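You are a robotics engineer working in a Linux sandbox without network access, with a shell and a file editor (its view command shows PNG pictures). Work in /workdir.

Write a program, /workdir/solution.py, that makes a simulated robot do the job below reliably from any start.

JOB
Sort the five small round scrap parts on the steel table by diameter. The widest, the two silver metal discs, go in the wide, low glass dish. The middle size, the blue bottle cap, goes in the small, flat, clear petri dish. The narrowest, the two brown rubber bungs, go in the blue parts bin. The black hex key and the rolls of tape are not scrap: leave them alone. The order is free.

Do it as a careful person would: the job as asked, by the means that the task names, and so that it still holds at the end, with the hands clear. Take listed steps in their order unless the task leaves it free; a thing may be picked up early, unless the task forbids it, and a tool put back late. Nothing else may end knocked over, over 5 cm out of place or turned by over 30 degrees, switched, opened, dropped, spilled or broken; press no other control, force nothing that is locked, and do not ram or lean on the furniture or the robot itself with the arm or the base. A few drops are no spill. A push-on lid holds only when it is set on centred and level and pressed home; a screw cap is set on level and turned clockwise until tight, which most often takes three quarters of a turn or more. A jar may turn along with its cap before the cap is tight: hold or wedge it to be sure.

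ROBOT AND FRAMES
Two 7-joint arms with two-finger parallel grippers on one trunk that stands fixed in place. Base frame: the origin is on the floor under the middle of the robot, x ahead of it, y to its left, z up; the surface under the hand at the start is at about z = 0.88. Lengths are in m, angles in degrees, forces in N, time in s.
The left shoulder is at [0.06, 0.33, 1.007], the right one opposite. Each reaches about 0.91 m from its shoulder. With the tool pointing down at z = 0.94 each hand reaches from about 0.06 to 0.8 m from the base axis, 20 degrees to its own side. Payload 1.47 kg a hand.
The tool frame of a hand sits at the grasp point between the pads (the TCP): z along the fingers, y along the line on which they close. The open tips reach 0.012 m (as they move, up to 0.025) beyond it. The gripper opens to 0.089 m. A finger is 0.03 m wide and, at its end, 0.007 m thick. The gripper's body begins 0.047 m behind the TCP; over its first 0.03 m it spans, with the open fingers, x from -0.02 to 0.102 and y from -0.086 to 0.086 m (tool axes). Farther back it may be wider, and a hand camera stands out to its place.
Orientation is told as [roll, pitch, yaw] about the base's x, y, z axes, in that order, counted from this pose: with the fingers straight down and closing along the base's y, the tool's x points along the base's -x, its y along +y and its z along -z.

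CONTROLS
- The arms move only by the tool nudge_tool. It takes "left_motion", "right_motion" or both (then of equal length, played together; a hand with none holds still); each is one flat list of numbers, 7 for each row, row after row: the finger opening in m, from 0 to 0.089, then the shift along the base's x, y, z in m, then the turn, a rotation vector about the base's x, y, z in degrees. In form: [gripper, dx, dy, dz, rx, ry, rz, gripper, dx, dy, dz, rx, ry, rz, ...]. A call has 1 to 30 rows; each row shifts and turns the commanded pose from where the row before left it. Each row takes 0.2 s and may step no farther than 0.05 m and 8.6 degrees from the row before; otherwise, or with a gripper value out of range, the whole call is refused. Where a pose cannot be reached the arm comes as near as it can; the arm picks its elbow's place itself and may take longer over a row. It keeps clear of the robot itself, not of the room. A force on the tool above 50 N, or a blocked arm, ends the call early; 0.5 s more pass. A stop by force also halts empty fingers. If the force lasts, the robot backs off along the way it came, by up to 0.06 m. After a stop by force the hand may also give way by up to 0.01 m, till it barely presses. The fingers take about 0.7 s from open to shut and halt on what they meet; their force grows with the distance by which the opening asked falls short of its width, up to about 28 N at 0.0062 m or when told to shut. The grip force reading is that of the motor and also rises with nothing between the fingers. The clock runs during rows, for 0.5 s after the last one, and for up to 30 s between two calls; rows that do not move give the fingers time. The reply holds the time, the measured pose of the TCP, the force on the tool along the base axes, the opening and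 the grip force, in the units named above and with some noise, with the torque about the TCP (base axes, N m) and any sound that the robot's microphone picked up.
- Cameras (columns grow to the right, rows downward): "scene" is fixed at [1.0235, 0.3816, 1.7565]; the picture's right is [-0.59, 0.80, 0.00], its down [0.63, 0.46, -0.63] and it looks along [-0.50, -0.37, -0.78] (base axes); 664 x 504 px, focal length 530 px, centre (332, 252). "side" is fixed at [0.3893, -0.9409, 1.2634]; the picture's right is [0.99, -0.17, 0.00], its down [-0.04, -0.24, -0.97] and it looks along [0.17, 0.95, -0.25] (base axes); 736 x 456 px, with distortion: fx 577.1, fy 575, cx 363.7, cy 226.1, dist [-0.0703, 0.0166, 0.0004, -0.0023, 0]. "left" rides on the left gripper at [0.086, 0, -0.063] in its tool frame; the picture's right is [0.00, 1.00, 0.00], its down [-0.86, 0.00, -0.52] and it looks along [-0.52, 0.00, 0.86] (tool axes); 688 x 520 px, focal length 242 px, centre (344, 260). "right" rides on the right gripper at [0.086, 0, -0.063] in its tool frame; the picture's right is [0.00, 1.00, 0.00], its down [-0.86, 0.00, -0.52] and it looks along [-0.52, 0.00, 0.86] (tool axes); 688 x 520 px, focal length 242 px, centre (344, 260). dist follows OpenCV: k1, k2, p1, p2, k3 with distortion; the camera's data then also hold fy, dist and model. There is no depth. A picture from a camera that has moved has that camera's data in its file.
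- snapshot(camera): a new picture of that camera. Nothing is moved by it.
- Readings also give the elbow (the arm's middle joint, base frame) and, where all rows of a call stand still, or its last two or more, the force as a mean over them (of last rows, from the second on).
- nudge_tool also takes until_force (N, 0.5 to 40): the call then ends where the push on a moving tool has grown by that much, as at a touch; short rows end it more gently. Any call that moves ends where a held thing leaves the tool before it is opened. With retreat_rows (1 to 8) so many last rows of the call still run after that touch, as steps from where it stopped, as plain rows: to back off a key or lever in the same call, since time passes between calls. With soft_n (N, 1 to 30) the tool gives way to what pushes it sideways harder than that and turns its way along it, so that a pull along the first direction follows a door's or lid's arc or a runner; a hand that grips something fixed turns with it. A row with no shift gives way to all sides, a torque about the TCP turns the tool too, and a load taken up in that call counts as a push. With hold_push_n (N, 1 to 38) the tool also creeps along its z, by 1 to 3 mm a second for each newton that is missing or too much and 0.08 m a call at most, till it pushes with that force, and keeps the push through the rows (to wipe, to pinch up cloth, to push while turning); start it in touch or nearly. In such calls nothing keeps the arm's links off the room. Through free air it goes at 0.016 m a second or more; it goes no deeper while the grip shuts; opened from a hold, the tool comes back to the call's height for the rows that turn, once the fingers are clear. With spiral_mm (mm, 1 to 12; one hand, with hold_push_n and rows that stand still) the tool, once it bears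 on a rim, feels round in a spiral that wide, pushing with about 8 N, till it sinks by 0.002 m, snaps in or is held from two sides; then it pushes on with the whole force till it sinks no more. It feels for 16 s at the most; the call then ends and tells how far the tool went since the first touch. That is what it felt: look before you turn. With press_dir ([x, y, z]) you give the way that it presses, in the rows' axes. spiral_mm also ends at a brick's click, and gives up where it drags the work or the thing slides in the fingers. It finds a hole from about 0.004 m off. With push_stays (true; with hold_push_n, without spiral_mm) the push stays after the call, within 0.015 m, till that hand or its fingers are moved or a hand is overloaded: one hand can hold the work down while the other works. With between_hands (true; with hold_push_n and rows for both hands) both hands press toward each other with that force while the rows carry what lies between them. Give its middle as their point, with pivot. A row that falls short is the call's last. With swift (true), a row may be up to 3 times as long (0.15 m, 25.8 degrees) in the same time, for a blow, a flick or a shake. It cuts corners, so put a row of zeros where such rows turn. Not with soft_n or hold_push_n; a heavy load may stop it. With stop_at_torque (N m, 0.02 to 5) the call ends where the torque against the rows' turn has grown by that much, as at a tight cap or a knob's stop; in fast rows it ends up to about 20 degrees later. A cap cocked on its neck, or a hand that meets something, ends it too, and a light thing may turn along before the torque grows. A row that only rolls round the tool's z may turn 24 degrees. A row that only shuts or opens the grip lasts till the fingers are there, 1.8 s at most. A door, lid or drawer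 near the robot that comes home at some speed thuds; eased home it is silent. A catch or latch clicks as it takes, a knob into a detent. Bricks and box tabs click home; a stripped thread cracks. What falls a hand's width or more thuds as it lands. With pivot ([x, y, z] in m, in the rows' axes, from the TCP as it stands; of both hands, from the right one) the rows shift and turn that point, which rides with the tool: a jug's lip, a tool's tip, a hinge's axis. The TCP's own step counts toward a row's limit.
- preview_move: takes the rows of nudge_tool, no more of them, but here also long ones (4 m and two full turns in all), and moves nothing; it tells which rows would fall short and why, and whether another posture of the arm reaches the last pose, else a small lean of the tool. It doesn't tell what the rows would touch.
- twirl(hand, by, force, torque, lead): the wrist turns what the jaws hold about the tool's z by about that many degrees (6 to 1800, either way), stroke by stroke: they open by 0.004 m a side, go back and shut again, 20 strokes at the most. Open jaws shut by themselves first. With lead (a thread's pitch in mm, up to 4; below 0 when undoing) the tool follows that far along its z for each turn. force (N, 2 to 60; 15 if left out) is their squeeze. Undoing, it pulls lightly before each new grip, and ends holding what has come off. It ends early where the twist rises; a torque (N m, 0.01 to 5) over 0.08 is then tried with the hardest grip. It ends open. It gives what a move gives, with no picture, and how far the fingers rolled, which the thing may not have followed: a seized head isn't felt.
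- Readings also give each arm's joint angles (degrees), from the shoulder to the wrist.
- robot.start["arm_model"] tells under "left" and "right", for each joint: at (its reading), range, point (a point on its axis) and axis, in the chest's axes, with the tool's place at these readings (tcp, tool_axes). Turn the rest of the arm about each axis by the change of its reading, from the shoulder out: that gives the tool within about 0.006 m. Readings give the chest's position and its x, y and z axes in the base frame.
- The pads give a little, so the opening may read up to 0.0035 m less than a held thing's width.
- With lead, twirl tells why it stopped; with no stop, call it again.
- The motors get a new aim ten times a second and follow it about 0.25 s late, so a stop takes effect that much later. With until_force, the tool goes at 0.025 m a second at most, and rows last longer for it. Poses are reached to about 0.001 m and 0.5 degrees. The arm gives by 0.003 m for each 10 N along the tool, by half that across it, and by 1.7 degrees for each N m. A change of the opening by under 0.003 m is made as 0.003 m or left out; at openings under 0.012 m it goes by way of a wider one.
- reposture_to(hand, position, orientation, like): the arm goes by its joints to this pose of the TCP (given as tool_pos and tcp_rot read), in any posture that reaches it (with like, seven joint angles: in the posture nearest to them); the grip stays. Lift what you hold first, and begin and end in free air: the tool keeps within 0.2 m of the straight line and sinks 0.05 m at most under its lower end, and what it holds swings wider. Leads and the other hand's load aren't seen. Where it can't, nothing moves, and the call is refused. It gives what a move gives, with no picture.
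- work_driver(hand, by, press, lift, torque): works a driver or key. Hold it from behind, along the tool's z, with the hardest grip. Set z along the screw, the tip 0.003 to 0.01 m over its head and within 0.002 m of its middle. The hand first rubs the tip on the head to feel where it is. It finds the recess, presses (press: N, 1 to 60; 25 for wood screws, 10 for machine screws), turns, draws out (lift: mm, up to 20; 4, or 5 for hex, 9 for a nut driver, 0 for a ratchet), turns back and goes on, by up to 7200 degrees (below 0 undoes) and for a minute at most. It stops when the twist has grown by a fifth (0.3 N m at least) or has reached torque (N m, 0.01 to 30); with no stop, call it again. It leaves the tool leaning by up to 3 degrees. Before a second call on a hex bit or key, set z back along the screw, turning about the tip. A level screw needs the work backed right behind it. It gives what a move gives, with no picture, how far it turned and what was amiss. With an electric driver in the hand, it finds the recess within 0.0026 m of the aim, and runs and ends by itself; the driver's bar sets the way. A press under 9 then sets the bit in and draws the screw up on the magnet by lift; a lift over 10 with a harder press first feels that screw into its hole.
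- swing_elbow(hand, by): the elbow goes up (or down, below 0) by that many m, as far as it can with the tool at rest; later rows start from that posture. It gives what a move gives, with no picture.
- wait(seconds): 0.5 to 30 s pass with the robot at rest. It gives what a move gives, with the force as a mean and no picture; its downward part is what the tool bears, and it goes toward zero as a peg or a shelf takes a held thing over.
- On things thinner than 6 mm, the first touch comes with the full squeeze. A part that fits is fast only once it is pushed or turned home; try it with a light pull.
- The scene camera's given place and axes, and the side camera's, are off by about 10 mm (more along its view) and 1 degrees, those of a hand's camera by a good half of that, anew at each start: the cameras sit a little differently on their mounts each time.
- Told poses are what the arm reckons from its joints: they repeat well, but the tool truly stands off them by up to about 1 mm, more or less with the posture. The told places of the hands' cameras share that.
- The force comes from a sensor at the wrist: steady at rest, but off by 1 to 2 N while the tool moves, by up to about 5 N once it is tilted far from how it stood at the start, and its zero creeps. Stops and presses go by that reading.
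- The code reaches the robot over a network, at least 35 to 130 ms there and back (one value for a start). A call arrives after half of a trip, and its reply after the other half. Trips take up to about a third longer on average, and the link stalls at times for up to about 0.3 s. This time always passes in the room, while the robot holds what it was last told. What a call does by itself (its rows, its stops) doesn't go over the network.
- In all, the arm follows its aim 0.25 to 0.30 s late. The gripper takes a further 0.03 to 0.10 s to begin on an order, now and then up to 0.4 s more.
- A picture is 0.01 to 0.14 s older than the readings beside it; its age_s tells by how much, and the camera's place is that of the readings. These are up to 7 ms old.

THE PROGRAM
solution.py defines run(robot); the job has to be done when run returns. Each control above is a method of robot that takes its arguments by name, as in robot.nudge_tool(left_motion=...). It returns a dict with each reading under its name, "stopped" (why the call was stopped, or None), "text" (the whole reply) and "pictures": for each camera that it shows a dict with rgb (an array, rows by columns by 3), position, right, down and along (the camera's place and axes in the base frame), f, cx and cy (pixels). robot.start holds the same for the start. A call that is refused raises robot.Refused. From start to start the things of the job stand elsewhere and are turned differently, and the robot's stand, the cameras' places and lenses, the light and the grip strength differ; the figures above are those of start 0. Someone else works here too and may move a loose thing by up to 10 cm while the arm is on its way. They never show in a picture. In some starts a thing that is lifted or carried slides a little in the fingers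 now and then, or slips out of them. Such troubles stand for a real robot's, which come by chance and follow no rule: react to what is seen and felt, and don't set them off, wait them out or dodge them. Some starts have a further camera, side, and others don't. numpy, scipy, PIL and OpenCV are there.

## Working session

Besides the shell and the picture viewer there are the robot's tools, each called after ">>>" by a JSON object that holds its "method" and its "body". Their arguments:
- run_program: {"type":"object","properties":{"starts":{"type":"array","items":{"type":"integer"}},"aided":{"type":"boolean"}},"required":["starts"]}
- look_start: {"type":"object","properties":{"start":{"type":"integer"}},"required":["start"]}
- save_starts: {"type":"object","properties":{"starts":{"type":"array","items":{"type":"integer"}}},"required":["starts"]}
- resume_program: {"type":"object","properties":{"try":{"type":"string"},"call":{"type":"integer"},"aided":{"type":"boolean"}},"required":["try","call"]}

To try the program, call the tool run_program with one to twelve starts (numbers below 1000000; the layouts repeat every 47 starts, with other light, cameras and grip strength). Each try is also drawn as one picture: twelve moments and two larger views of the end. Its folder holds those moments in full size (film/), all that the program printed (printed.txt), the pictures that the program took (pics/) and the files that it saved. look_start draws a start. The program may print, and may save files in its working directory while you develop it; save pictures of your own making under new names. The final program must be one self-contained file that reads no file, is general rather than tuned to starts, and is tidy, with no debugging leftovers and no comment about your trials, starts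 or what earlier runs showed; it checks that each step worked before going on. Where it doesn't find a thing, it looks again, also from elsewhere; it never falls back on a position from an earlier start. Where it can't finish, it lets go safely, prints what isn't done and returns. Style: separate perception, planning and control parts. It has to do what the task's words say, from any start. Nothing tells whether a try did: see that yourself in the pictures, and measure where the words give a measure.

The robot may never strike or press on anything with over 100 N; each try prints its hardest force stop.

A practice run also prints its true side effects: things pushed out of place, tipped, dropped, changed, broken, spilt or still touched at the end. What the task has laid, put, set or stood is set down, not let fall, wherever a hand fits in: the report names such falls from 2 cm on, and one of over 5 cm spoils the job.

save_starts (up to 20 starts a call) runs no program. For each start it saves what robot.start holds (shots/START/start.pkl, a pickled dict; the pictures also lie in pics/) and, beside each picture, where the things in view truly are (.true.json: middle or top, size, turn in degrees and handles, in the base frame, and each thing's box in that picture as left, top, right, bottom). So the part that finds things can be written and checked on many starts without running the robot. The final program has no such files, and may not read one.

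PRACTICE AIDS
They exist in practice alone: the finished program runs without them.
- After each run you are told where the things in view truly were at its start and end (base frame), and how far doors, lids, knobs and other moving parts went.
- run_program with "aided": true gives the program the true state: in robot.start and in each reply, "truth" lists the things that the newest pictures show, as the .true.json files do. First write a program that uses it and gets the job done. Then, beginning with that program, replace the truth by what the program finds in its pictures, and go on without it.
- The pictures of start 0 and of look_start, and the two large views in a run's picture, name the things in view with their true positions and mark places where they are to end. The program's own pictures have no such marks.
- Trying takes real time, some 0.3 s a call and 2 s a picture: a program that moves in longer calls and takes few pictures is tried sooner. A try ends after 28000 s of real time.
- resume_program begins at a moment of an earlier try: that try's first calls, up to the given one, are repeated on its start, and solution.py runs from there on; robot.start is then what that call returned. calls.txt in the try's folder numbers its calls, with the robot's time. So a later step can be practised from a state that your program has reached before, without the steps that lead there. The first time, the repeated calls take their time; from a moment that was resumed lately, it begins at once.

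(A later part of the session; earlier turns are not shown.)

>>> {"method": "run_program", "body": {"starts": [1,2,3,4,5,7,8,9,10,11,12,13], "aided": true}}

```text
start 1: the program ran to its end; ended at 172 s after 95 calls; force stops 0; side effects: none; picture: runs/008_start1/film.png
truly, at the start (base frame, m): blank flange middle [0.67, -0.3, 0.89], turned -90.0 degrees; crystallising dish middle [0.475, -0.27, 0.922], turned -90.0 degrees; blank flange middle [0.59, -0.4, 0.89], turned -90.0 degrees; cap middle [0.31, -0.38, 0.893], turned -90.0 degrees; petri dish middle [0.226, -0.482, 0.887], turned -175.0 degrees; rubber bung middle [0.37, -0.404, 0.895], turned -95.0 degrees; parts bin middle [0.628, -0.682, 0.942], turned -104.0 degrees; rubber bung middle [0.316, -0.587, 0.895], turned -101.0 degrees; lab wipes box middle [0.667, -0.054, 1.051], turned -101.0 degrees; masking tape roll middle [0.315, -0.725, 0.904], turned -90.0 degrees
truly, at the end (base frame, m): blank flange middle [0.488, -0.263, 0.894], turned -85.0 degrees; crystallising dish middle [0.475, -0.27, 0.922], turned -90.0 degrees; blank flange middle [0.428, -0.276, 0.894], turned -71.0 degrees; cap middle [0.226, -0.482, 0.897], turned -121.0 degrees; petri dish middle [0.226, -0.482, 0.887], turned -175.0 degrees; rubber bung middle [0.578, -0.697, 0.899], turned 180.0 degrees; parts bin middle [0.628, -0.682, 0.942], turned -104.0 degrees; rubber bung middle [0.655, -0.715, 0.899], turned -117.0 degrees
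truly, parts that move: grey spray bottle trigger turns from 0 (shut) to 20 (open) degrees: -0 at the start, -0 to -0 on the way, -0 at the end
s far along as the tool got 
  #72 nudge r n1 g0.045 t132 [0.5771, -0.6959, 0.92] [-24, 34, -14, 79, 4, 67, 53] gap 0.0452 F [0.1, 0.4, 0.2]  
  #73 nudge r n2 g0.045 t133 [0.577, -0.6955, 0.9358] [-24, 34, -14, 77, 5, 69, 53] gap 0.0452 F [-0.1, 0.4, 0.3]  
  #74 nudge r n9 g0.045 t136 [0.5776, -0.6924, 1.0705] [-27, 37, -14, 50, 5, 93, 52] gap 0.0452 F [0.2, 0.1, -0.2]  
  #75 snap right
sort bung(0.316,-0.587,0,0) cpu 18
best_transfer bung(0.316,-0.587,0,0) bin(0.628,-0.682,-104,0) cpu 18
  -> ('right', np.float64(0.3), 0, 0)
take right bung(0.316,-0.587,0,0) -0.0 cpu 20
  #76 nudge r n9 g0.045 t141 [0.3155, -0.587, 0.9856] [-26, -23, -17, 135, -8, 67, 35] gap 0.0452 F [-0.1, 0.0, 0.0]  
  #77 nudge r n1 g0.059 t142 [0.3164, -0.587, 0.986] [-26, -22, -17, 135, -7, 67, 35] gap 0.0592 F [0.2, 0.2, 0.1]  
  #78 snap right
enter goal c0.1 d0 [ 0.316 -0.587  0.915] [-29.   0.   0.] cpu 21
  #79 nudge r n7 g0.059 F t146 [0.3153, -0.5873, 0.9149] [-26, -18, -19, 143, -7, 54, 34] gap 0.0592 F [0.1, 0.1, 0.2]  
  #80 nudge r n1 g0.000 t147 [0.3152, -0.5871, 0.9159] [-26, -18, -19, 143, -7, 54, 34] gap 0.0324 F [-0.1, 0.4, 0.5]  
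  #81 nudge r n1 g0.000 t148 [0.3162, -0.587, 0.9298] [-26, -19, -18, 142, -7, 57, 34] gap 0.0324 F [0.3, 0.3, -0.7]  
  #82 nudge r n4 g0.000 t149 [0.3159, -0.5866, 0.9858] [-26, -23, -17, 135, -7, 67, 35] gap 0.0324 F [-0.2, -0.1, -0.5]  
  #83 nudge r n11 g0.000 t154 [0.6423, -0.7115, 1.0717] [-28, 44, -15, 39, 12, 86, 54] gap 0.0324 F [0.2, -0.1, -0.4]  
  #84 snap right
set_down right goal c0.3 d0 [ 0.647 -0.713  0.923] [-58.   5.  11.] 0.884 cpu 23
enter goal c0.3 d0 [ 0.647 -0.713  0.923] [-58.   5.  11.] cpu 23
  #85 nudge r n12 g0.000 F t161 [0.647, -0.7114, 0.9295] [-24, 40, -15, 71, 13, 59, 51] gap 0.0324 F [0.0, 0.2, -0.1]  
  #86 nudge r n8 g0.000 F t163 [0.6463, -0.7122, 0.9228] [-24, 40, -15, 73, 13, 56, 50] gap 0.0324 F [0.7, 0.5, 3.8]  
  #87 nudge r n1 g0.045 t164 [0.6462, -0.7122, 0.9226] [-24, 40, -15, 73, 13, 56, 50] gap 0.0452 F [0.1, -0.1, 0.2]  
  #88 nudge r n2 g0.045 t165 [0.6457, -0.7129, 0.935] [-24, 40, -15, 69, 13, 60, 51] gap 0.0452 F [0.3, 0.4, -0.1]  
  #89 nudge r n10 g0.045 t168 [0.6434, -0.71, 1.0722] [-27, 44, -15, 41, 12, 85, 54] gap 0.0452 F [-0.2, 0.1, 0.3]  
  #90 snap right
survey cpu 23
  #91 nudge r n14 g0.045 t172 [0.436, -0.4342, 1.3503] [2, -41, -9, 111, -14, 60, 10] gap 0.0452 F [-0.3, -0.1, 0.5]  
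  #92 snap scene
  #93 snap right
  #94 snap left
  #95 snap side
All five parts are sorted.

start 2: the program ran to its end; ended at 195 s after 106 calls; force stops 0; side effects: none; picture: runs/008_start2/film.png
truly, at the start (base frame, m): blank flange middle [0.686, 0.191, 0.89], turned -45.0 degrees; crystallising dish middle [0.527, 0.074, 0.922], turned -45.0 degrees; blank flange middle [0.722, 0.029, 0.89], turned -3.0 degrees; cap middle [0.488, -0.12, 0.893], turned -45.0 degrees; petri dish middle [0.621, -0.27, 0.887], turned -78.0 degrees; rubber bung middle [0.632, -0.069, 0.895], turned -92.0 degrees; parts bin middle [0.804, -0.125, 0.942], turned -26.0 degrees; rubber bung middle [0.525, -0.344, 0.895], turned 55.0 degrees; lab wipes box middle [0.51, 0.362, 1.051], turned -56.0 degrees
truly, at the end (base frame, m): blank flange middle [0.517, 0.085, 0.894], turned -54.0 degrees; crystallising dish middle [0.527, 0.074, 0.922], turned -45.0 degrees; blank flange middle [0.563, 0.039, 0.894], turned -55.0 degrees; cap middle [0.621, -0.271, 0.897], turned -65.0 degrees; petri dish middle [0.62, -0.27, 0.887], turned -78.0 degrees; rubber bung middle [0.81, -0.155, 0.899], turned -128.0 degrees; parts bin middle [0.804, -0.125, 0.942], turned -26.0 degrees; rubber bung middle [0.866, -0.071, 0.899], turned 85.0 degrees; grey spray bottle trigger middle [0.588, 0.514, 1.135], turned to -0.0 degrees (shut 0.0, open 20.0); lab wipes box middle [0.51, 0.362, 1.051], turned -56.0 degrees
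truly, parts that move: grey spray bottle trigger turns from 0 (shut) to 20 (open) degrees: -0 at the start, -0 to -0 on the way, -0 at the end
7977, -0.1641, 0.939] [7, 48, 7, 58, 2, 55, -8] gap 0.045 F [0.0, -0.3, 0.0]  
  #83 nudge r n10 g0.045 t152 [0.7573, -0.1854, 1.0742] [5, 36, 8, 56, 2, 69, -9] gap 0.045 F [-0.1, -0.1, -0.3]  
  #84 snap right
sort bung(0.525,-0.344,0,0) cpu 20
best_transfer bung(0.525,-0.344,0,0) bin(0.804,-0.125,-26,0) cpu 20
  -> ('right', np.float64(3.4), 0, 0)
take right bung(0.525,-0.344,0,0) 0.0 cpu 25
  #85 nudge r n9 g0.045 t160 [0.5249, -0.3443, 1.0297] [-3, -3, 1, 110, 0, 73, -7] gap 0.045 F [0.8, -0.1, -0.1]  
  #86 nudge r n2 g0.045 t161 [0.5256, -0.3442, 0.9864] [-3, -1, 1, 115, 0, 66, -7] gap 0.045 F [0.2, -0.2, 0.6]  
  #87 nudge r n1 g0.059 t162 [0.5254, -0.3444, 0.9855] [-3, -1, 1, 115, 0, 66, -7] gap 0.0589 F [0.1, -0.1, 0.1]  
  #88 snap right
enter goal c0.0 d0 [ 0.525 -0.344  0.915] [7. 0. 0.] cpu 26
  #89 nudge r n7 g0.059 F t166 [0.5253, -0.3433, 0.916] [-3, 2, 1, 123, 0, 55, -7] gap 0.0589 F [0.2, -0.1, -0.2]  
  #90 nudge r n1 g0.000 t167 [0.5246, -0.3435, 0.9155] [-3, 2, 1, 123, 0, 55, -7] gap 0.0329 F [0.1, 0.0, -0.2]  
  #91 nudge r n1 g0.000 t168 [0.5257, -0.3441, 0.9309] [-3, 2, 1, 121, 0, 57, -7] gap 0.0329 F [0.0, -0.1, -0.4]  
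  #92 nudge r n4 g0.000 t169 [0.5246, -0.3441, 0.9856] [-3, -2, 1, 116, 0, 66, -7] gap 0.0329 F [0.2, -0.2, -0.7]  
  #93 nudge r n3 g0.000 t172 [0.524, -0.3442, 1.0736] [-3, -3, 1, 103, 0, 80, -7] gap 0.0329 F [0.4, -0.3, -0.4]  
  #94 nudge r n11 g0.000 t176 [0.8114, -0.1163, 1.0737] [7, 43, 9, 51, 13, 54, -6] gap 0.0329 F [0.3, -0.2, -0.5]  
  #95 snap right
set_down right goal c1.5 d0 [ 0.842 -0.088  0.924] [-9. 31. 19.] 0.884 cpu 28
enter goal c1.5 d0 [ 0.842 -0.088  0.924] [-9. 31. 19.] cpu 28
  #96 nudge r n12 g0.000 F t183 [0.8432, -0.0874, 0.9306] [9, 57, 10, 51, 13, 41, -8] gap 0.0329 F [0.3, -0.1, -0.4]  
  #97 nudge r n8 g0.000 F t185 [0.8426, -0.0876, 0.9235] [9, 58, 10, 51, 13, 40, -9] gap 0.0329 F [-0.8, -0.6, 3.1]  
  #98 nudge r n1 g0.045 t187 [0.842, -0.0877, 0.92] [9, 58, 10, 52, 13, 40, -9] gap 0.0456 F [0.3, -0.1, -0.3]  
  #99 nudge r n2 g0.045 t188 [0.8416, -0.087, 0.9388] [9, 56, 10, 51, 13, 41, -8] gap 0.0456 F [0.3, -0.2, -0.7]  
  #100 nudge r n10 g0.045 t190 [0.8123, -0.1148, 1.0738] [7, 44, 10, 50, 13, 54, -6] gap 0.0456 F [0.5, 0.1, 0.1]  
  #101 snap right
survey cpu 28
  #102 nudge r n15 g0.045 t194 [0.4494, -0.2968, 1.3496] [-5, -37, -1, 108, 24, 66, -31] gap 0.0456 F [0.8, -0.2, -0.2]  
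  #103 snap scene
  #104 snap right
  #105 snap left
  #106 snap side
All five parts are sorted.

start 3: the program ran to its end; ended at 236 s after 130 calls; force stops 0; side effects: none; picture: runs/008_start3/film.png
truly, at the start (base frame, m): blank flange middle [0.65, 0.227, 0.89], turned -45.0 degrees; crystallising dish middle [0.491, 0.109, 0.922], turned -45.0 degrees; blank flange middle [0.665, 0.099, 0.89], turned -45.0 degrees; cap middle [0.453, -0.085, 0.893], turned -45.0 degrees; petri dish middle [0.521, -0.185, 0.887], turned -33.0 degrees; rubber bung middle [0.595, -0.252, 0.895], turned 31.0 degrees; parts bin middle [0.811, -0.078, 0.942], turned 56.0 degrees; rubber bung middle [0.551, -0.348, 0.895], turned -14.0 degrees; lab wipes box middle [0.474, 0.398, 1.051], turned -56.0 degrees
truly, at the end (base frame, m): blank flange middle [0.508, 0.088, 0.894], turned -60.0 degrees; crystallising dish middle [0.491, 0.109, 0.922], turned -45.0 degrees; blank flange middle [0.463, 0.137, 0.894], turned -81.0 degrees; cap middle [0.521, -0.186, 0.897], turned -47.0 degrees; petri dish middle [0.521, -0.186, 0.887], turned -33.0 degrees; rubber bung middle [0.839, -0.094, 0.899], turned -138.0 degrees; parts bin middle [0.811, -0.078, 0.942], turned 56.0 degrees; rubber bung middle [0.83, -0.042, 0.899], turned 34.0 degrees; grey spray bottle trigger middle [0.552, 0.549, 1.135], turned to -0.0 degrees (shut 0.0, open 20.0); lab wipes box middle [0.474, 0.398, 1.051], turned -56.0 degrees
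truly, parts that move: grey spray bottle trigger turns from 0 (shut) to 20 (open) degrees: -0 at the start, -0 to -0 on the way, -0 at the end
 g0.000 t197 [0.5509, -0.3476, 0.9304] [26, 7, -30, 116, 4, 58, 26] gap 0.0333 F [0.5, 0.0, -0.5]  
  #104 nudge r n4 g0.000 t198 [0.5507, -0.3478, 0.9852] [26, 4, -29, 110, 2, 67, 27] gap 0.0333 F [0.3, 0.0, -0.3]  
  #105 nudge r n3 g0.000 t201 [0.5504, -0.3477, 1.0728] [26, 3, -29, 97, 1, 81, 28] gap 0.0333 F [0.3, 0.0, -0.4]  
  #106 nudge r n10 g0.000 t204 [0.732, -0.0843, 1.0734] [32, 29, -17, 71, 14, 54, -8] gap 0.0333 F [0.3, 0.7, 1.5]  
  #107 snap right
set_down right goal c8.0 d18 [ 0.754 -0.073  0.942] [ 1. 27.  2.] 0.884 cpu 37
enter goal c8.0 d18 [ 0.754 -0.073  0.942] [ 1. 27.  2.] cpu 37
  #108 nudge r n11 g0.000 F t210 [0.754, -0.0725, 0.9412] [30, 38, -14, 78, 16, 38, -11] gap 0.0333 F [0.3, 0.9, 1.0]  
  #109 nudge r n1 g0.045 t211 [0.7542, -0.0727, 0.9416] [30, 38, -14, 78, 16, 38, -11] gap 0.0447 F [0.5, 0.8, 1.6]  
  #110 nudge r n2 g0.045 t212 [0.7543, -0.0737, 0.958] [30, 37, -14, 77, 16, 41, -10] gap 0.0447 F [0.6, 0.6, 1.4]  
  #111 nudge r n8 g0.045 t214 [0.7312, -0.084, 1.0717] [30, 30, -15, 70, 12, 55, -8] gap 0.0447 F [0.7, 0.8, 1.4]  
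  #112 snap right
put_bin_back cpu 37
slide_bin right bin(0.759,-0.102,61,0) [0.052 0.024] -0.087 cpu 40
  #113 nudge r n8 g0.045 t220 [0.6822, -0.1417, 1.056] [50, 25, -35, 81, -4, 61, 50] gap 0.0447 F [-0.2, 1.9, 1.2]  
  #114 nudge r n1 g0.040 t221 [0.6821, -0.1414, 1.0556] [50, 25, -35, 81, -4, 61, 50] gap 0.0395 F [-0.3, 1.8, 0.9]  
  #115 snap right
enter goal c0.4 d0 [ 0.695 -0.15   1.005] [-45.  25.   0.] cpu 41
  #116 nudge r n5 g0.040 F t224 [0.6946, -0.1499, 1.005] [48, 28, -34, 86, -4, 53, 50] gap 0.0395 F [-0.1, 1.6, 1.0]  
  #117 nudge r n1 g0.000 t226 [0.6947, -0.15, 1.0057] [48, 28, -34, 86, -4, 53, 50] gap 0.0031 F [-0.9, 1.6, 1.3]  
  #118 nudge r n12 g0.000 F t229 [0.7434, -0.12, 1.0061] [41, 44, -32, 60, 2, 66, 53] gap 0.0031 F [-1.8, 1.1, 3.0]  
  #119 nudge r n1 g0.040 t230 [0.7434, -0.1202, 1.0043] [40, 44, -32, 59, 2, 66, 53] gap 0.04 F [-0.3, 1.7, 1.0]  
  #120 nudge r n2 g0.040 t231 [0.7426, -0.1202, 1.0205] [40, 44, -32, 57, 2, 68, 53] gap 0.04 F [0.0, 1.8, 0.6]  
  #121 nudge r n3 g0.040 t232 [0.7299, -0.1121, 1.0561] [41, 42, -32, 53, 1, 73, 53] gap 0.04 F [0.0, 1.7, 1.0]  
  #122 snap scene
  #123 snap right
  #124 snap left
  #125 snap side
survey cpu 41
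  #126 nudge r n13 g0.040 t236 [0.4495, -0.294, 1.3485] [61, -50, -28, 107, -27, 67, 4] gap 0.04 F [0.7, 1.6, 2.4]  
  #127 snap scene
  #128 snap right
  #129 snap left
  #130 snap side
All five parts are sorted.

start 4: the program ran to its end; ended at 482 s after 246 calls; force stops 0; side effects: none; picture: runs/008_start4/film.png
truly, at the start (base frame, m): blank flange middle [0.65, 0.297, 0.89], turned -45.0 degrees; crystallising dish middle [0.491, 0.18, 0.922], turned -45.0 degrees; blank flange middle [0.665, 0.17, 0.89], turned -45.0 degrees; cap middle [0.453, -0.014, 0.893], turned -45.0 degrees; petri dish middle [0.482, -0.116, 0.887], turned 34.0 degrees; rubber bung middle [0.556, 0.045, 0.895], turned -24.0 degrees; parts bin middle [0.835, 0.025, 0.942], turned -10.0 degrees; rubber bung middle [0.628, -0.169, 0.895], turned -38.0 degrees; lab wipes box middle [0.474, 0.469, 1.051], turned -56.0 degrees
truly, at the end (base frame, m): blank flange middle [0.493, 0.18, 0.894], turned -57.0 degrees; crystallising dish middle [0.491, 0.18, 0.922], turned -45.0 degrees; blank flange middle [0.578, 0.0, 0.89], turned -66.0 degrees; cap middle [0.482, -0.116, 0.897], turned -51.0 degrees; petri dish middle [0.482, -0.117, 0.887], turned 33.0 degrees; rubber bung middle [0.856, 0.001, 0.899], turned -62.0 degrees; parts bin middle [0.837, 0.024, 0.942], turned -11.0 degrees; rubber bung middle [0.836, 0.061, 0.899], turned 59.0 degrees; lab wipes box middle [0.474, 0.469, 1.051], turned -56.0 degrees; grey spray bottle trigger middle [0.552, 0.62, 1.135], turned to -0.0 degrees (shut 0.0, open 20.0)
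truly, parts that move: grey spray bottle trigger turns from 0 (shut) to 20 (open) degrees: -0 at the start, -0 to -0 on the way, -0 at the end
ed pose now lies on the row's line, as far along as the tool got 
  #225 nudge l n1 g0.040 t449 [0.5775, 0.0001, 0.9134] [67, 41, -50, 82, 32, 72, -36] gap 0.0403 F [0.2, 0.4, -0.2]  
  #226 nudge l n2 g0.040 t450 [0.5762, 0.0004, 0.9289] [67, 40, -50, 82, 30, 73, -36] gap 0.0403 F [0.4, 0.4, -0.3]  
  #227 nudge l n4 g0.040 t451 [0.5777, 0.001, 0.9829] [65, 38, -50, 74, 28, 81, -34] gap 0.0403 F [0.1, 0.3, -0.3]  
  #228 snap left
sort disc(0.577,0.000,0,0) cpu 104
best_transfer disc(0.577,0.000,0,0) dish(0.491,0.180,0,0) cpu 104
  -> None
hand_over disc(0.577,0.000,0,0)  cpu 109
take left disc(0.577,0.000,0,0) -0.0 cpu 109
  #229 nudge l n1 g0.050 t459 [0.5776, 0.001, 0.9827] [65, 38, -50, 74, 28, 81, -34] gap 0.0504 F [0.1, 0.3, -0.2]  
  #230 snap left
enter goal c0.0 d0 [0.577 0.    0.913] [-18.   0.   0.] cpu 110
  #231 nudge l n7 g0.050 F t462 [0.5768, 0.0004, 0.9132] [67, 40, -49, 83, 31, 71, -36] gap 0.0504 F [0.2, 0.4, 0.0]  
  #232 nudge l n1 g0.000 t464 [0.5767, 0.0004, 0.9131] [67, 40, -49, 83, 31, 71, -36] gap 0.0238 F [0.3, 0.6, 0.0]  
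  #233 nudge l n2 g0.000 t465 [0.5772, -0.0006, 0.9287] [67, 39, -49, 82, 30, 73, -35] gap 0.0238 F [0.1, 0.6, -1.3]  
  #234 nudge l n4 g0.000 t466 [0.5758, 0.0008, 0.9836] [65, 37, -49, 75, 28, 80, -34] gap 0.0238 F [0.3, 0.6, -1.3]  
put_aside left  cpu 110
  #235 snap left
set_down left goal c0.0 d0 [0.577 0.001 0.913] [-18.  -0.   0.] 0.88 cpu 111
enter goal c0.0 d0 [0.577 0.001 0.913] [-18.  -0.   0.] cpu 111
  #236 nudge l n6 g0.000 F t471 [0.5771, 0.0002, 0.9193] [67, 40, -49, 82, 30, 72, -36] gap 0.0238 F [0.2, 0.4, -1.1]  
  #237 nudge l n7 g0.000 F t473 [0.5779, 0.0008, 0.9132] [66, 40, -48, 83, 30, 71, -36] gap 0.0238 F [0.5, 0.2, -0.1] stopped in row 7 (left hand): the force on the tool changed by as much as was asked; the commanded pose now lies on the row's line, as far along as the tool got 
  #238 nudge l n1 g0.040 t474 [0.5779, 0.0008, 0.9132] [66, 40, -48, 83, 30, 71, -36] gap 0.0403 F [0.1, 0.4, -0.1]  
  #239 nudge l n2 g0.040 t476 [0.5768, 0.0004, 0.928] [67, 39, -48, 82, 29, 72, -35] gap 0.0403 F [-0.1, 0.2, -0.5]  
  #240 nudge l n4 g0.040 t477 [0.5764, 0.0012, 0.9837] [65, 36, -48, 75, 27, 80, -33] gap 0.0403 F [0.3, 0.5, -0.2]  
  #241 snap left
survey cpu 111
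  #242 nudge l n14 g0.040 t481 [0.4482, 0.2969, 1.3506] [59, -50, -29, 106, -25, 67, 1] gap 0.0403 F [-0.5, 0.1, -0.4]  
  #243 snap scene
  #244 snap right
  #245 snap left
  #246 snap side
Not done: a disc is not in the dish.

start 5: the program ran to its end; ended at 188 s after 96 calls; force stops 0; side effects: none; picture: runs/008_start5/film.png
truly, at the start (base frame, m): blank flange middle [0.615, 0.262, 0.89], turned -45.0 degrees; crystallising dish middle [0.53, 0.115, 0.922], turned -146.0 degrees; blank flange middle [0.838, 0.193, 0.89], turned 16.0 degrees; cap middle [0.417, -0.049, 0.893], turned -45.0 degrees; petri dish middle [0.461, -0.331, 0.887], turned 125.0 degrees; rubber bung middle [0.404, -0.142, 0.895], turned -10.0 degrees; parts bin middle [0.8, -0.084, 0.942], turned -65.0 degrees; rubber bung middle [0.474, -0.179, 0.895], turned 77.0 degrees; lab wipes box middle [0.439, 0.433, 1.051], turned -56.0 degrees
truly, at the end (base frame, m): blank flange middle [0.55, 0.106, 0.894], turned -63.0 degrees; crystallising dish middle [0.53, 0.115, 0.922], turned -146.0 degrees; blank flange middle [0.485, 0.092, 0.894], turned -122.0 degrees; cap middle [0.462, -0.331, 0.897], turned -84.0 degrees; petri dish middle [0.462, -0.331, 0.887], turned 125.0 degrees; rubber bung middle [0.788, -0.059, 0.899], turned 33.0 degrees; parts bin middle [0.8, -0.084, 0.942], turned -65.0 degrees; rubber bung middle [0.811, -0.12, 0.899], turned -19.0 degrees; grey spray bottle trigger middle [0.517, 0.585, 1.135], turned to -0.0 degrees (shut 0.0, open 20.0); lab wipes box middle [0.439, 0.433, 1.051], turned -56.0 degrees
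truly, parts that move: grey spray bottle trigger turns from 0 (shut) to 20 (open) degrees: -0 at the start, -0 to -0 on the way, -0 at the end; yellow spray bottle trigger turns from 0 (shut) to 20 (open) degrees: -0 at the start, -0 to -0 on the way, -0 at the end
  #74 nudge r n1 g0.045 t144 [0.778, -0.0651, 0.9385] [18, 51, -1, 53, 10, 57, -84] gap 0.0443 F [0.0, -0.2, 0.1]  
  #75 nudge r n10 g0.045 t147 [0.7449, -0.0945, 1.0746] [16, 40, 0, 48, 9, 72, -83] gap 0.0443 F [0.2, -0.3, 0.1]  
  #76 snap right
sort bung(0.474,-0.179,0,0) cpu 19
best_transfer bung(0.474,-0.179,0,0) bin(0.800,-0.084,-65,0) cpu 19
  -> ('right', np.float64(5.1), 5, 0)
take right bung(0.474,-0.179,0,0) 0.0 cpu 23
  #77 nudge r n9 g0.045 t155 [0.4739, -0.1786, 0.9863] [26, -6, -5, 121, -1, 65, -28] gap 0.0443 F [0.1, -0.1, -0.3]  
  #78 nudge r n1 g0.059 t156 [0.4741, -0.1785, 0.9862] [26, -6, -5, 121, -1, 66, -28] gap 0.0583 F [0.3, 0.0, -0.1]  
  #79 snap right
enter goal c0.1 d0 [ 0.474 -0.179  0.915] [29.  0.  0.] cpu 24
  #80 nudge r n7 g0.059 F t160 [0.4744, -0.1793, 0.9151] [25, -2, -5, 128, 0, 54, -28] gap 0.0583 F [-0.4, -0.6, -0.3]  
  #81 nudge r n1 g0.000 t161 [0.4741, -0.1791, 0.9152] [25, -2, -5, 128, 0, 54, -28] gap 0.0329 F [-0.2, -0.5, 0.0]  
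  #82 nudge r n2 g0.000 t162 [0.4738, -0.1793, 0.9307] [25, -3, -5, 127, 0, 56, -29] gap 0.0329 F [-0.2, -0.2, -0.6]  
  #83 nudge r n4 g0.000 t164 [0.4739, -0.1792, 0.9857] [25, -6, -5, 121, -1, 66, -28] gap 0.0329 F [-0.1, 0.0, -0.9]  
  #84 nudge r n15 g0.000 t170 [0.7504, -0.1172, 1.0732] [29, 40, -19, 50, 7, 71, 61] gap 0.0329 F [0.2, 0.0, -1.1]  
  #85 snap right
set_down right goal c0.7 d0 [ 0.797 -0.118  0.924] [-64.  14.  15.] 0.884 cpu 26
enter goal c0.7 d0 [ 0.797 -0.118  0.924] [-64.  14.  15.] cpu 26
  #86 nudge r n12 g0.000 F t177 [0.7961, -0.1182, 0.9307] [26, 52, -17, 54, 9, 56, 60] gap 0.0329 F [0.0, -0.4, -0.6]  
  #87 nudge r n8 g0.000 F t179 [0.7964, -0.1182, 0.924] [26, 52, -17, 55, 9, 55, 60] gap 0.0329 F [0.7, -0.4, 0.2] stopped in row 8 (right hand): the force on the tool changed by as much as was asked; the commanded pose now lies on the row's line, as far along as the tool got 
  #88 nudge r n1 g0.045 t180 [0.7963, -0.1182, 0.9239] [26, 52, -17, 55, 9, 55, 60] gap 0.045 F [0.5, -0.2, -0.2]  
  #89 nudge r n2 g0.045 t181 [0.7965, -0.1175, 0.9391] [26, 52, -17, 52, 8, 57, 60] gap 0.045 F [0.3, -0.4, -0.4]  
  #90 nudge r n10 g0.045 t184 [0.7509, -0.1175, 1.0733] [28, 41, -18, 50, 6, 71, 62] gap 0.045 F [-0.5, -0.6, -0.2]  
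  #91 snap right
survey cpu 26
  #92 nudge r n13 g0.045 t188 [0.449, -0.2959, 1.3514] [41, -43, -25, 107, -4, 64, -16] gap 0.045 F [0.7, 0.0, 0.1]  
  #93 snap scene
  #94 snap right
  #95 snap left
  #96 snap side
All five parts are sorted.

start 7: the program ran to its end; ended at 237 s after 131 calls; force stops 0; side effects: none; picture: runs/008_start7/film.png
truly, at the start (base frame, m): blank flange middle [0.65, 0.227, 0.89], turned -45.0 degrees; crystallising dish middle [0.491, 0.109, 0.922], turned -45.0 degrees; blank flange middle [0.659, 0.054, 0.89], turned 25.0 degrees; cap middle [0.453, -0.085, 0.893], turned -45.0 degrees; petri dish middle [0.482, -0.208, 0.887], turned 48.0 degrees; rubber bung middle [0.523, -0.052, 0.895], turned -118.0 degrees; parts bin middle [0.851, 0.026, 0.942], turned -34.0 degrees; rubber bung middle [0.597, -0.222, 0.895], turned -152.0 degrees; lab wipes box middle [0.474, 0.398, 1.051], turned -56.0 degrees
truly, at the end (base frame, m): blank flange middle [0.509, 0.106, 0.894], turned -63.0 degrees; crystallising dish middle [0.491, 0.109, 0.922], turned -45.0 degrees; blank flange middle [0.451, 0.125, 0.894], turned -2.0 degrees; cap middle [0.482, -0.209, 0.897], turned -49.0 degrees; petri dish middle [0.481, -0.209, 0.887], turned 48.0 degrees; rubber bung middle [0.898, 0.032, 0.899], turned 176.0 degrees; parts bin middle [0.851, 0.024, 0.942], turned -35.0 degrees; rubber bung middle [0.84, 0.055, 0.899], turned -4.0 degrees; grey spray bottle trigger middle [0.552, 0.549, 1.135], turned to -0.0 degrees (shut 0.0, open 20.0); lab wipes box middle [0.474, 0.398, 1.051], turned -56.0 degrees
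truly, parts that move: grey spray bottle trigger turns from 0 (shut) to 20 (open) degrees: -0 at the start, -0 to -0 on the way, -0 at the end
g0.000 t197 [0.7302, -0.0197, 1.0753] [13, 44, 16, 44, 4, 71, -107] gap 0.0327 F [1.4, 0.4, -1.6]  
  #105 nudge r n1 g0.000 t198 [0.7311, -0.0216, 1.0743] [13, 43, 16, 47, 4, 70, -106] gap 0.0327 F [0.8, 0.8, -1.2]  
  #106 snap right
set_down right goal c1.1 d0 [0.744 0.    0.924] [104.   9. -25.] 0.884 cpu 32
enter goal c1.1 d0 [0.744 0.    0.924] [104.   9. -25.] cpu 32
  #107 nudge r n12 g0.000 F t205 [0.7442, 0.0006, 0.9304] [14, 48, 14, 62, 7, 50, -110] gap 0.0327 F [1.0, 0.3, -0.8]  
  #108 nudge r n7 g0.000 F t207 [0.7443, 0.001, 0.9235] [14, 48, 14, 62, 6, 49, -110] gap 0.0327 F [-0.6, -0.7, 3.5]  
  #109 nudge r n1 g0.045 t208 [0.7441, 0.0011, 0.921] [14, 49, 14, 62, 6, 49, -110] gap 0.0443 F [1.1, 0.7, -0.7]  
  #110 nudge r n2 g0.045 t209 [0.7445, 0.0003, 0.9397] [14, 48, 14, 62, 6, 50, -110] gap 0.0443 F [0.9, 0.4, -0.8]  
  #111 nudge r n10 g0.045 t211 [0.7304, -0.0216, 1.074] [13, 44, 15, 45, 5, 71, -107] gap 0.0443 F [0.8, 0.8, -1.0]  
  #112 snap right
put_bin_back cpu 32
slide_bin right bin(0.762,-0.017,-39,0) [0.089 0.043] 0.087 cpu 35
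  #113 nudge r n12 g0.045 t218 [0.6531, -0.0352, 1.0633] [16, 14, 7, 96, 21, 40, -41] gap 0.0443 F [1.3, 0.6, -0.8]  
  #114 nudge r n1 g0.045 t219 [0.654, -0.0344, 1.0533] [16, 15, 8, 97, 22, 39, -42] gap 0.0443 F [1.1, 0.3, -0.8]  
  #115 nudge r n1 g0.040 t220 [0.6541, -0.0345, 1.0533] [16, 15, 8, 97, 22, 39, -42] gap 0.0397 F [1.3, 0.4, -0.8]  
  #116 snap right
enter goal c0.7 d0 [ 0.668 -0.017  1.003] [24. 35.  0.] cpu 36
  #117 nudge r n5 g0.040 F t224 [0.6684, -0.0169, 1.0032] [17, 21, 9, 97, 22, 33, -42] gap 0.0397 F [1.4, 0.5, -0.8]  
  #118 nudge r n1 g0.000 t225 [0.6685, -0.0168, 1.0036] [17, 21, 8, 97, 22, 32, -42] gap 0.0032 F [0.9, 0.9, -0.8]  
  #119 nudge r n14 g0.000 F t229 [0.7575, 0.0179, 1.0029] [18, 44, 8, 61, 17, 47, -42] gap 0.0032 F [0.3, 0.1, 0.4]  
  #120 nudge r n1 g0.040 t230 [0.7577, 0.0179, 1.0026] [17, 45, 9, 59, 18, 48, -42] gap 0.04 F [1.1, 0.8, -0.7]  
  #121 nudge r n2 g0.040 t231 [0.7572, 0.0181, 1.0182] [18, 44, 8, 58, 17, 50, -42] gap 0.04 F [1.4, 0.5, -1.0]  
  #122 nudge r n3 g0.040 t232 [0.7449, -0.0018, 1.0521] [16, 39, 9, 61, 18, 52, -42] gap 0.04 F [1.4, 0.8, -1.6]  
  #123 snap scene
  #124 snap right
  #125 snap left
  #126 snap side
survey cpu 36
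  #127 nudge r n15 g0.040 t237 [0.4471, -0.2959, 1.3511] [0, -35, -6, 106, 26, 69, -38] gap 0.04 F [2.0, 0.0, -1.2]  
  #128 snap scene
  #129 snap right
  #130 snap left
  #131 snap side
All five parts are sorted.

start 8: the program ran to its end; ended at 252 s after 128 calls; force stops 0; side effects: none; picture: runs/008_start8/film.png
truly, at the start (base frame, m): blank flange middle [0.65, 0.297, 0.89], turned -45.0 degrees; crystallising dish middle [0.491, 0.18, 0.922], turned -45.0 degrees; blank flange middle [0.694, 0.198, 0.89], turned 15.0 degrees; cap middle [0.453, -0.014, 0.893], turned -45.0 degrees; petri dish middle [0.525, -0.101, 0.887], turned -115.0 degrees; rubber bung middle [0.585, -0.022, 0.895], turned 0.0 degrees; parts bin middle [0.875, 0.013, 0.942], turned -159.0 degrees; rubber bung middle [0.459, -0.247, 0.895], turned 82.0 degrees
truly, at the end (base frame, m): blank flange middle [0.493, 0.17, 0.894], turned -65.0 degrees; crystallising dish middle [0.491, 0.18, 0.922], turned -45.0 degrees; blank flange middle [0.481, 0.23, 0.894], turned -28.0 degrees; cap middle [0.525, -0.101, 0.897], turned -46.0 degrees; petri dish middle [0.526, -0.102, 0.887], turned -115.0 degrees; rubber bung middle [0.917, 0.005, 0.899], turned 61.0 degrees; parts bin middle [0.872, 0.016, 0.942], turned -158.0 degrees; rubber bung middle [0.89, 0.054, 0.899], turned 126.0 degrees; lab wipes box middle [0.474, 0.469, 1.051], turned -56.0 degrees; grey spray bottle trigger middle [0.552, 0.62, 1.135], turned to -0.0 degrees (shut 0.0, open 20.0); yellow spray bottle trigger middle [0.673, -0.647, 1.185], turned to -0.0 degrees (shut 0.0, open 20.0)
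truly, parts that move: grey spray bottle trigger turns from 0 (shut) to 20 (open) degrees: -0 at the start, -0 to -0 on the way, -0 at the end; yellow spray bottle trigger turns from 0 (shut) to 20 (open) degrees: -0 at the start, -0 to -0 on the way, -0 at the end
 50, 25, 97, 12] gap 0.0312 F [-0.2, -0.3, 0.1]  
  #103 nudge l n6 g0.000 t206 [0.7224, 0.0951, 1.0739] [42, 46, -50, 47, 35, 82, 10] gap 0.0312 F [0.0, 0.0, 0.3]  
  #104 snap left
set_down left goal c1.4 d0 [0.755 0.088 0.923] [23. 14. -4.] 0.884 cpu 32
enter goal c1.4 d0 [0.755 0.088 0.923] [23. 14. -4.] cpu 32
  #105 nudge l n12 g0.000 F t213 [0.7549, 0.0877, 0.928] [43, 56, -47, 57, 40, 66, 7] gap 0.0312 F [0.4, -0.2, 0.2]  
  #106 nudge l n6 g0.000 F t214 [0.7555, 0.0879, 0.927] [43, 56, -47, 57, 40, 66, 7] gap 0.0312 F [0.0, -0.2, 1.2] stopped in row 3 (left hand): the force on the tool changed by as much as was asked; the commanded pose now lies on the row's line, as far along as the tool got 
  #107 nudge l n1 g0.045 t215 [0.7554, 0.0879, 0.9271] [43, 55, -47, 58, 40, 65, 6] gap 0.0448 F [0.1, -0.2, 0.6]  
  #108 nudge l n1 g0.045 t216 [0.755, 0.0881, 0.9384] [43, 55, -47, 57, 40, 67, 7] gap 0.0448 F [0.2, -0.1, 0.2]  
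  #109 nudge l n10 g0.045 t219 [0.7239, 0.0933, 1.0732] [40, 47, -48, 45, 34, 83, 12] gap 0.0448 F [0.2, 0.0, 0.2]  
  #110 snap left
put_bin_back cpu 32
slide_bin right bin(0.749,0.046,-153,0) [ 0.127 -0.033] -0.105 cpu 34
  #111 nudge l n13 g0.045 t225 [0.448, 0.2968, 1.3495] [68, -53, -30, 106, -32, 70, 4] gap 0.0448 F [0.0, -0.4, 0.2]  
  #112 nudge r n13 g0.040 t230 [0.7122, -0.0988, 1.0686] [32, 14, -11, 106, 40, 10, -42] gap 0.04 F [-0.4, 0.2, -0.4]  
  #113 snap right
enter goal c2.8 d0 [ 0.774 -0.067  0.998] [ 7. 52.  0.] cpu 36
  #114 nudge r n8 g0.040 F t235 [0.7738, -0.0675, 0.9969] [26, 32, -4, 91, 44, 7, -45] gap 0.04 F [-0.9, 0.4, -0.4]  
  #115 nudge r n1 g0.000 t237 [0.7741, -0.0676, 0.9984] [26, 32, -4, 91, 44, 8, -44] gap 0.0032 F [-0.3, -0.3, 2.5]  
  #116 nudge r n18 g0.000 F t242 [0.8885, -0.1012, 0.9979] [23, 56, -14, 53, 36, 21, -28] gap 0.0032 F [-3.3, -0.1, 5.0]  
  #117 nudge r n1 g0.040 t244 [0.8893, -0.1018, 0.9975] [23, 56, -16, 52, 35, 22, -27] gap 0.04 F [-0.3, 0.2, -0.2]  
  #118 nudge r n2 g0.040 t245 [0.8884, -0.1012, 1.013] [23, 56, -16, 52, 34, 24, -26] gap 0.04 F [-0.3, 0.3, -0.6]  
  #119 nudge r n6 g0.040 t247 [0.8252, -0.1265, 1.0672] [28, 35, -18, 77, 38, 20, -32] gap 0.04 F [-0.5, 0.5, -1.1]  
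  #120 snap scene
  #121 snap right
  #122 snap left
  #123 snap side
survey cpu 36
  #124 nudge r n15 g0.040 t251 [0.4486, -0.2959, 1.3516] [24, -37, -19, 105, 13, 67, -31] gap 0.04 F [0.0, 0.4, -0.3]  
  #125 snap scene
  #126 snap right
  #127 snap left
  #128 snap side
All five parts are sorted.

start 9: the program ran to its end; ended at 180 s after 96 calls; force stops 0; side effects: none; picture: runs/008_start9/film.png
truly, at the start (base frame, m): blank flange middle [0.62, -0.35, 0.89], turned -90.0 degrees; crystallising dish middle [0.428, -0.341, 0.922], turned -168.0 degrees; blank flange middle [0.72, -0.57, 0.89], turned -45.0 degrees; cap middle [0.26, -0.43, 0.893], turned -90.0 degrees; petri dish middle [0.294, -0.625, 0.887], turned 14.0 degrees; rubber bung middle [0.339, -0.524, 0.895], turned 155.0 degrees; parts bin middle [0.483, -0.654, 0.942], turned -168.0 degrees; rubber bung middle [0.133, -0.855, 0.895], turned -176.0 degrees; lab wipes box middle [0.617, -0.104, 1.051], turned -101.0 degrees
truly, at the end (base frame, m): blank flange middle [0.429, -0.335, 0.894], turned -87.0 degrees; crystallising dish middle [0.428, -0.341, 0.922], turned -168.0 degrees; blank flange middle [0.466, -0.379, 0.894], turned -68.0 degrees; cap middle [0.294, -0.624, 0.897], turned -115.0 degrees; petri dish middle [0.294, -0.626, 0.887], turned 14.0 degrees; rubber bung middle [0.498, -0.61, 0.899], turned -125.0 degrees; parts bin middle [0.483, -0.654, 0.942], turned -168.0 degrees; rubber bung middle [0.511, -0.684, 0.899], turned -118.0 degrees
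truly, parts that move: grey spray bottle trigger turns from 0 (shut) to 20 (open) degrees: -0 at the start, -0 to -0 on the way, -0 at the end; yellow spray bottle trigger turns from 0 (shut) to 20 (open) degrees: -0 at the start, -0 to -0 on the way, -0 at the end
133,-0.855,0,0) cpu 17
best_transfer bung(0.133,-0.855,0,0) bin(0.483,-0.654,-168,0) cpu 17
  -> ('right', np.float64(0.3), 0, 0)
take right bung(0.133,-0.855,0,0) 0.0 cpu 19
  #75 nudge r n13 g0.045 t146 [0.134, -0.8552, 1.0454] [-35, 17, -55, 91, 14, 80, -38] gap 0.0448 F [-0.2, 0.1, -0.1]  
  #76 nudge r n2 g0.045 t147 [0.1322, -0.8541, 0.9855] [-32, 18, -57, 100, 16, 70, -40] gap 0.0448 F [-0.3, 0.1, 0.5]  
  #77 nudge r n1 g0.059 t148 [0.1325, -0.8541, 0.9853] [-32, 18, -57, 100, 16, 70, -40] gap 0.0588 F [-0.2, 0.1, 0.1]  
  #78 snap right
enter goal c0.0 d0 [ 0.133 -0.855  0.915] [29.  0.  0.] cpu 20
  #79 nudge r n7 g0.059 F t152 [0.1331, -0.8558, 0.9153] [-35, 22, -54, 107, 21, 61, -43] gap 0.0588 F [-0.2, 0.0, 0.1]  
  #80 nudge r n1 g0.000 t154 [0.1332, -0.8558, 0.9155] [-35, 22, -54, 107, 21, 61, -43] gap 0.0333 F [-0.2, 0.0, 0.3]  
  #81 nudge r n2 g0.000 t154 [0.1329, -0.8546, 0.9305] [-34, 21, -54, 106, 19, 63, -42] gap 0.0333 F [-0.3, 0.0, -0.4]  
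  #82 nudge r n4 g0.000 t156 [0.1333, -0.8547, 0.9856] [-33, 18, -56, 100, 15, 70, -40] gap 0.0333 F [-0.2, 0.1, -0.4]  
  #83 nudge r n3 g0.000 t159 [0.1334, -0.8544, 1.0721] [-35, 16, -56, 87, 13, 84, -38] gap 0.0333 F [0.0, -0.1, -0.4]  
  #84 nudge r n12 g0.000 t162 [0.5041, -0.6657, 1.074] [-4, 8, -33, 95, -3, 68, -39] gap 0.0333 F [-0.1, -0.1, -0.2]  
  #85 snap right
set_down right goal c0.3 d0 [ 0.509 -0.677  0.923] [ 42.   4. -12.] 0.884 cpu 22
enter goal c0.3 d0 [ 0.509 -0.677  0.923] [ 42.   4. -12.] cpu 22
  #86 nudge r n12 g0.000 F t169 [0.5084, -0.677, 0.9284] [-3, 16, -35, 110, 4, 46, -42] gap 0.0333 F [0.2, 0.5, -0.6]  
  #87 nudge r n7 g0.000 F t171 [0.5084, -0.6768, 0.9226] [-3, 16, -35, 111, 4, 45, -43] gap 0.0333 F [0.1, 0.1, 0.5] stopped in row 7 (right hand): the force on the tool changed by as much as was asked; the commanded pose now lies on the row's line, as far along as the tool got 
  #88 nudge r n1 g0.045 t172 [0.5083, -0.6768, 0.9225] [-3, 16, -35, 111, 4, 45, -43] gap 0.0448 F [0.0, 0.2, 0.2]  
  #89 nudge r n2 g0.045 t173 [0.5087, -0.6773, 0.9378] [-3, 15, -36, 109, 3, 48, -42] gap 0.0448 F [-0.2, 0.3, -0.1]  
  #90 nudge r n10 g0.045 t176 [0.5038, -0.6647, 1.0727] [-1, 8, -36, 95, -2, 68, -40] gap 0.0448 F [0.1, 0.1, -0.1]  
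  #91 snap right
survey cpu 22
  #92 nudge r n10 g0.045 t179 [0.3925, -0.5331, 1.349] [-9, -41, -11, 110, -18, 62, 13] gap 0.0448 F [0.6, 0.3, -0.1]  
  #93 snap scene
  #94 snap right
  #95 snap left
  #96 snap side
All five parts are sorted.

start 10: the program ran to its end; ended at 185 s after 99 calls; force stops 0; side effects: none; picture: runs/008_start10/film.png
truly, at the start (base frame, m): blank flange middle [0.65, 0.227, 0.89], turned -45.0 degrees; crystallising dish middle [0.491, 0.109, 0.922], turned -45.0 degrees; blank flange middle [0.708, 0.143, 0.89], turned -170.0 degrees; cap middle [0.453, -0.085, 0.893], turned -45.0 degrees; petri dish middle [0.514, -0.177, 0.887], turned -64.0 degrees; rubber bung middle [0.605, 0.023, 0.895], turned -13.0 degrees; parts bin middle [0.817, -0.142, 0.942], turned 112.0 degrees; rubber bung middle [0.59, -0.363, 0.895], turned 62.0 degrees; lab wipes box middle [0.474, 0.398, 1.051], turned -56.0 degrees
truly, at the end (base frame, m): blank flange middle [0.506, 0.087, 0.894], turned -61.0 degrees; crystallising dish middle [0.491, 0.109, 0.922], turned -45.0 degrees; blank flange middle [0.469, 0.141, 0.894], turned 175.0 degrees; cap middle [0.514, -0.177, 0.897], turned -59.0 degrees; petri dish middle [0.515, -0.177, 0.887], turned -64.0 degrees; rubber bung middle [0.848, -0.143, 0.899], turned -39.0 degrees; parts bin middle [0.817, -0.142, 0.942], turned 112.0 degrees; rubber bung middle [0.883, -0.091, 0.899], turned 165.0 degrees; grey spray bottle trigger middle [0.552, 0.549, 1.135], turned to -0.0 degrees (shut 0.0, open 20.0); lab wipes box middle [0.474, 0.398, 1.051], turned -56.0 degrees
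truly, parts that move: grey spray bottle trigger turns from 0 (shut) to 20 (open) degrees: -0 at the start, -0 to -0 on the way, -0 at the end; yellow spray bottle trigger turns from 0 (shut) to 20 (open) degrees: -0 at the start, -0 to -0 on the way, -0 at the end
 F [-0.5, 0.4, -0.3]  
  #76 nudge r n10 g0.045 t142 [0.8135, -0.1619, 1.0752] [2, 47, 19, 44, -6, 62, 63] gap 0.0451 F [-0.1, 0.5, -0.3]  
  #77 snap right
sort bung(0.590,-0.363,0,0) cpu 18
best_transfer bung(0.590,-0.363,0,0) bin(0.817,-0.142,112,0) cpu 18
  -> ('right', np.float64(6.5), 7, 0)
take right bung(0.590,-0.363,0,0) 0.0 cpu 22
  #78 nudge r n9 g0.045 t150 [0.5908, -0.3626, 1.0443] [-23, 11, 22, 91, -4, 78, 29] gap 0.0451 F [-0.5, 0.6, -0.2]  
  #79 nudge r n2 g0.045 t151 [0.5902, -0.3627, 0.9862] [-23, 12, 22, 100, -4, 69, 29] gap 0.0451 F [-0.5, 0.5, 0.2]  
  #80 nudge r n1 g0.059 t153 [0.5891, -0.3628, 0.9855] [-23, 12, 22, 100, -4, 69, 29] gap 0.0592 F [-0.4, 0.5, -0.3]  
  #81 snap right
enter goal c0.1 d0 [ 0.59  -0.363  0.915] [-25.   0.   0.] cpu 22
  #82 nudge r n7 g0.059 F t157 [0.5902, -0.3635, 0.9148] [-22, 15, 20, 108, -6, 58, 30] gap 0.0592 F [-0.2, 0.7, 0.1]  
  #83 nudge r n1 g0.000 t158 [0.5902, -0.363, 0.9151] [-22, 15, 21, 108, -6, 58, 30] gap 0.0326 F [-0.3, 0.8, -0.1]  
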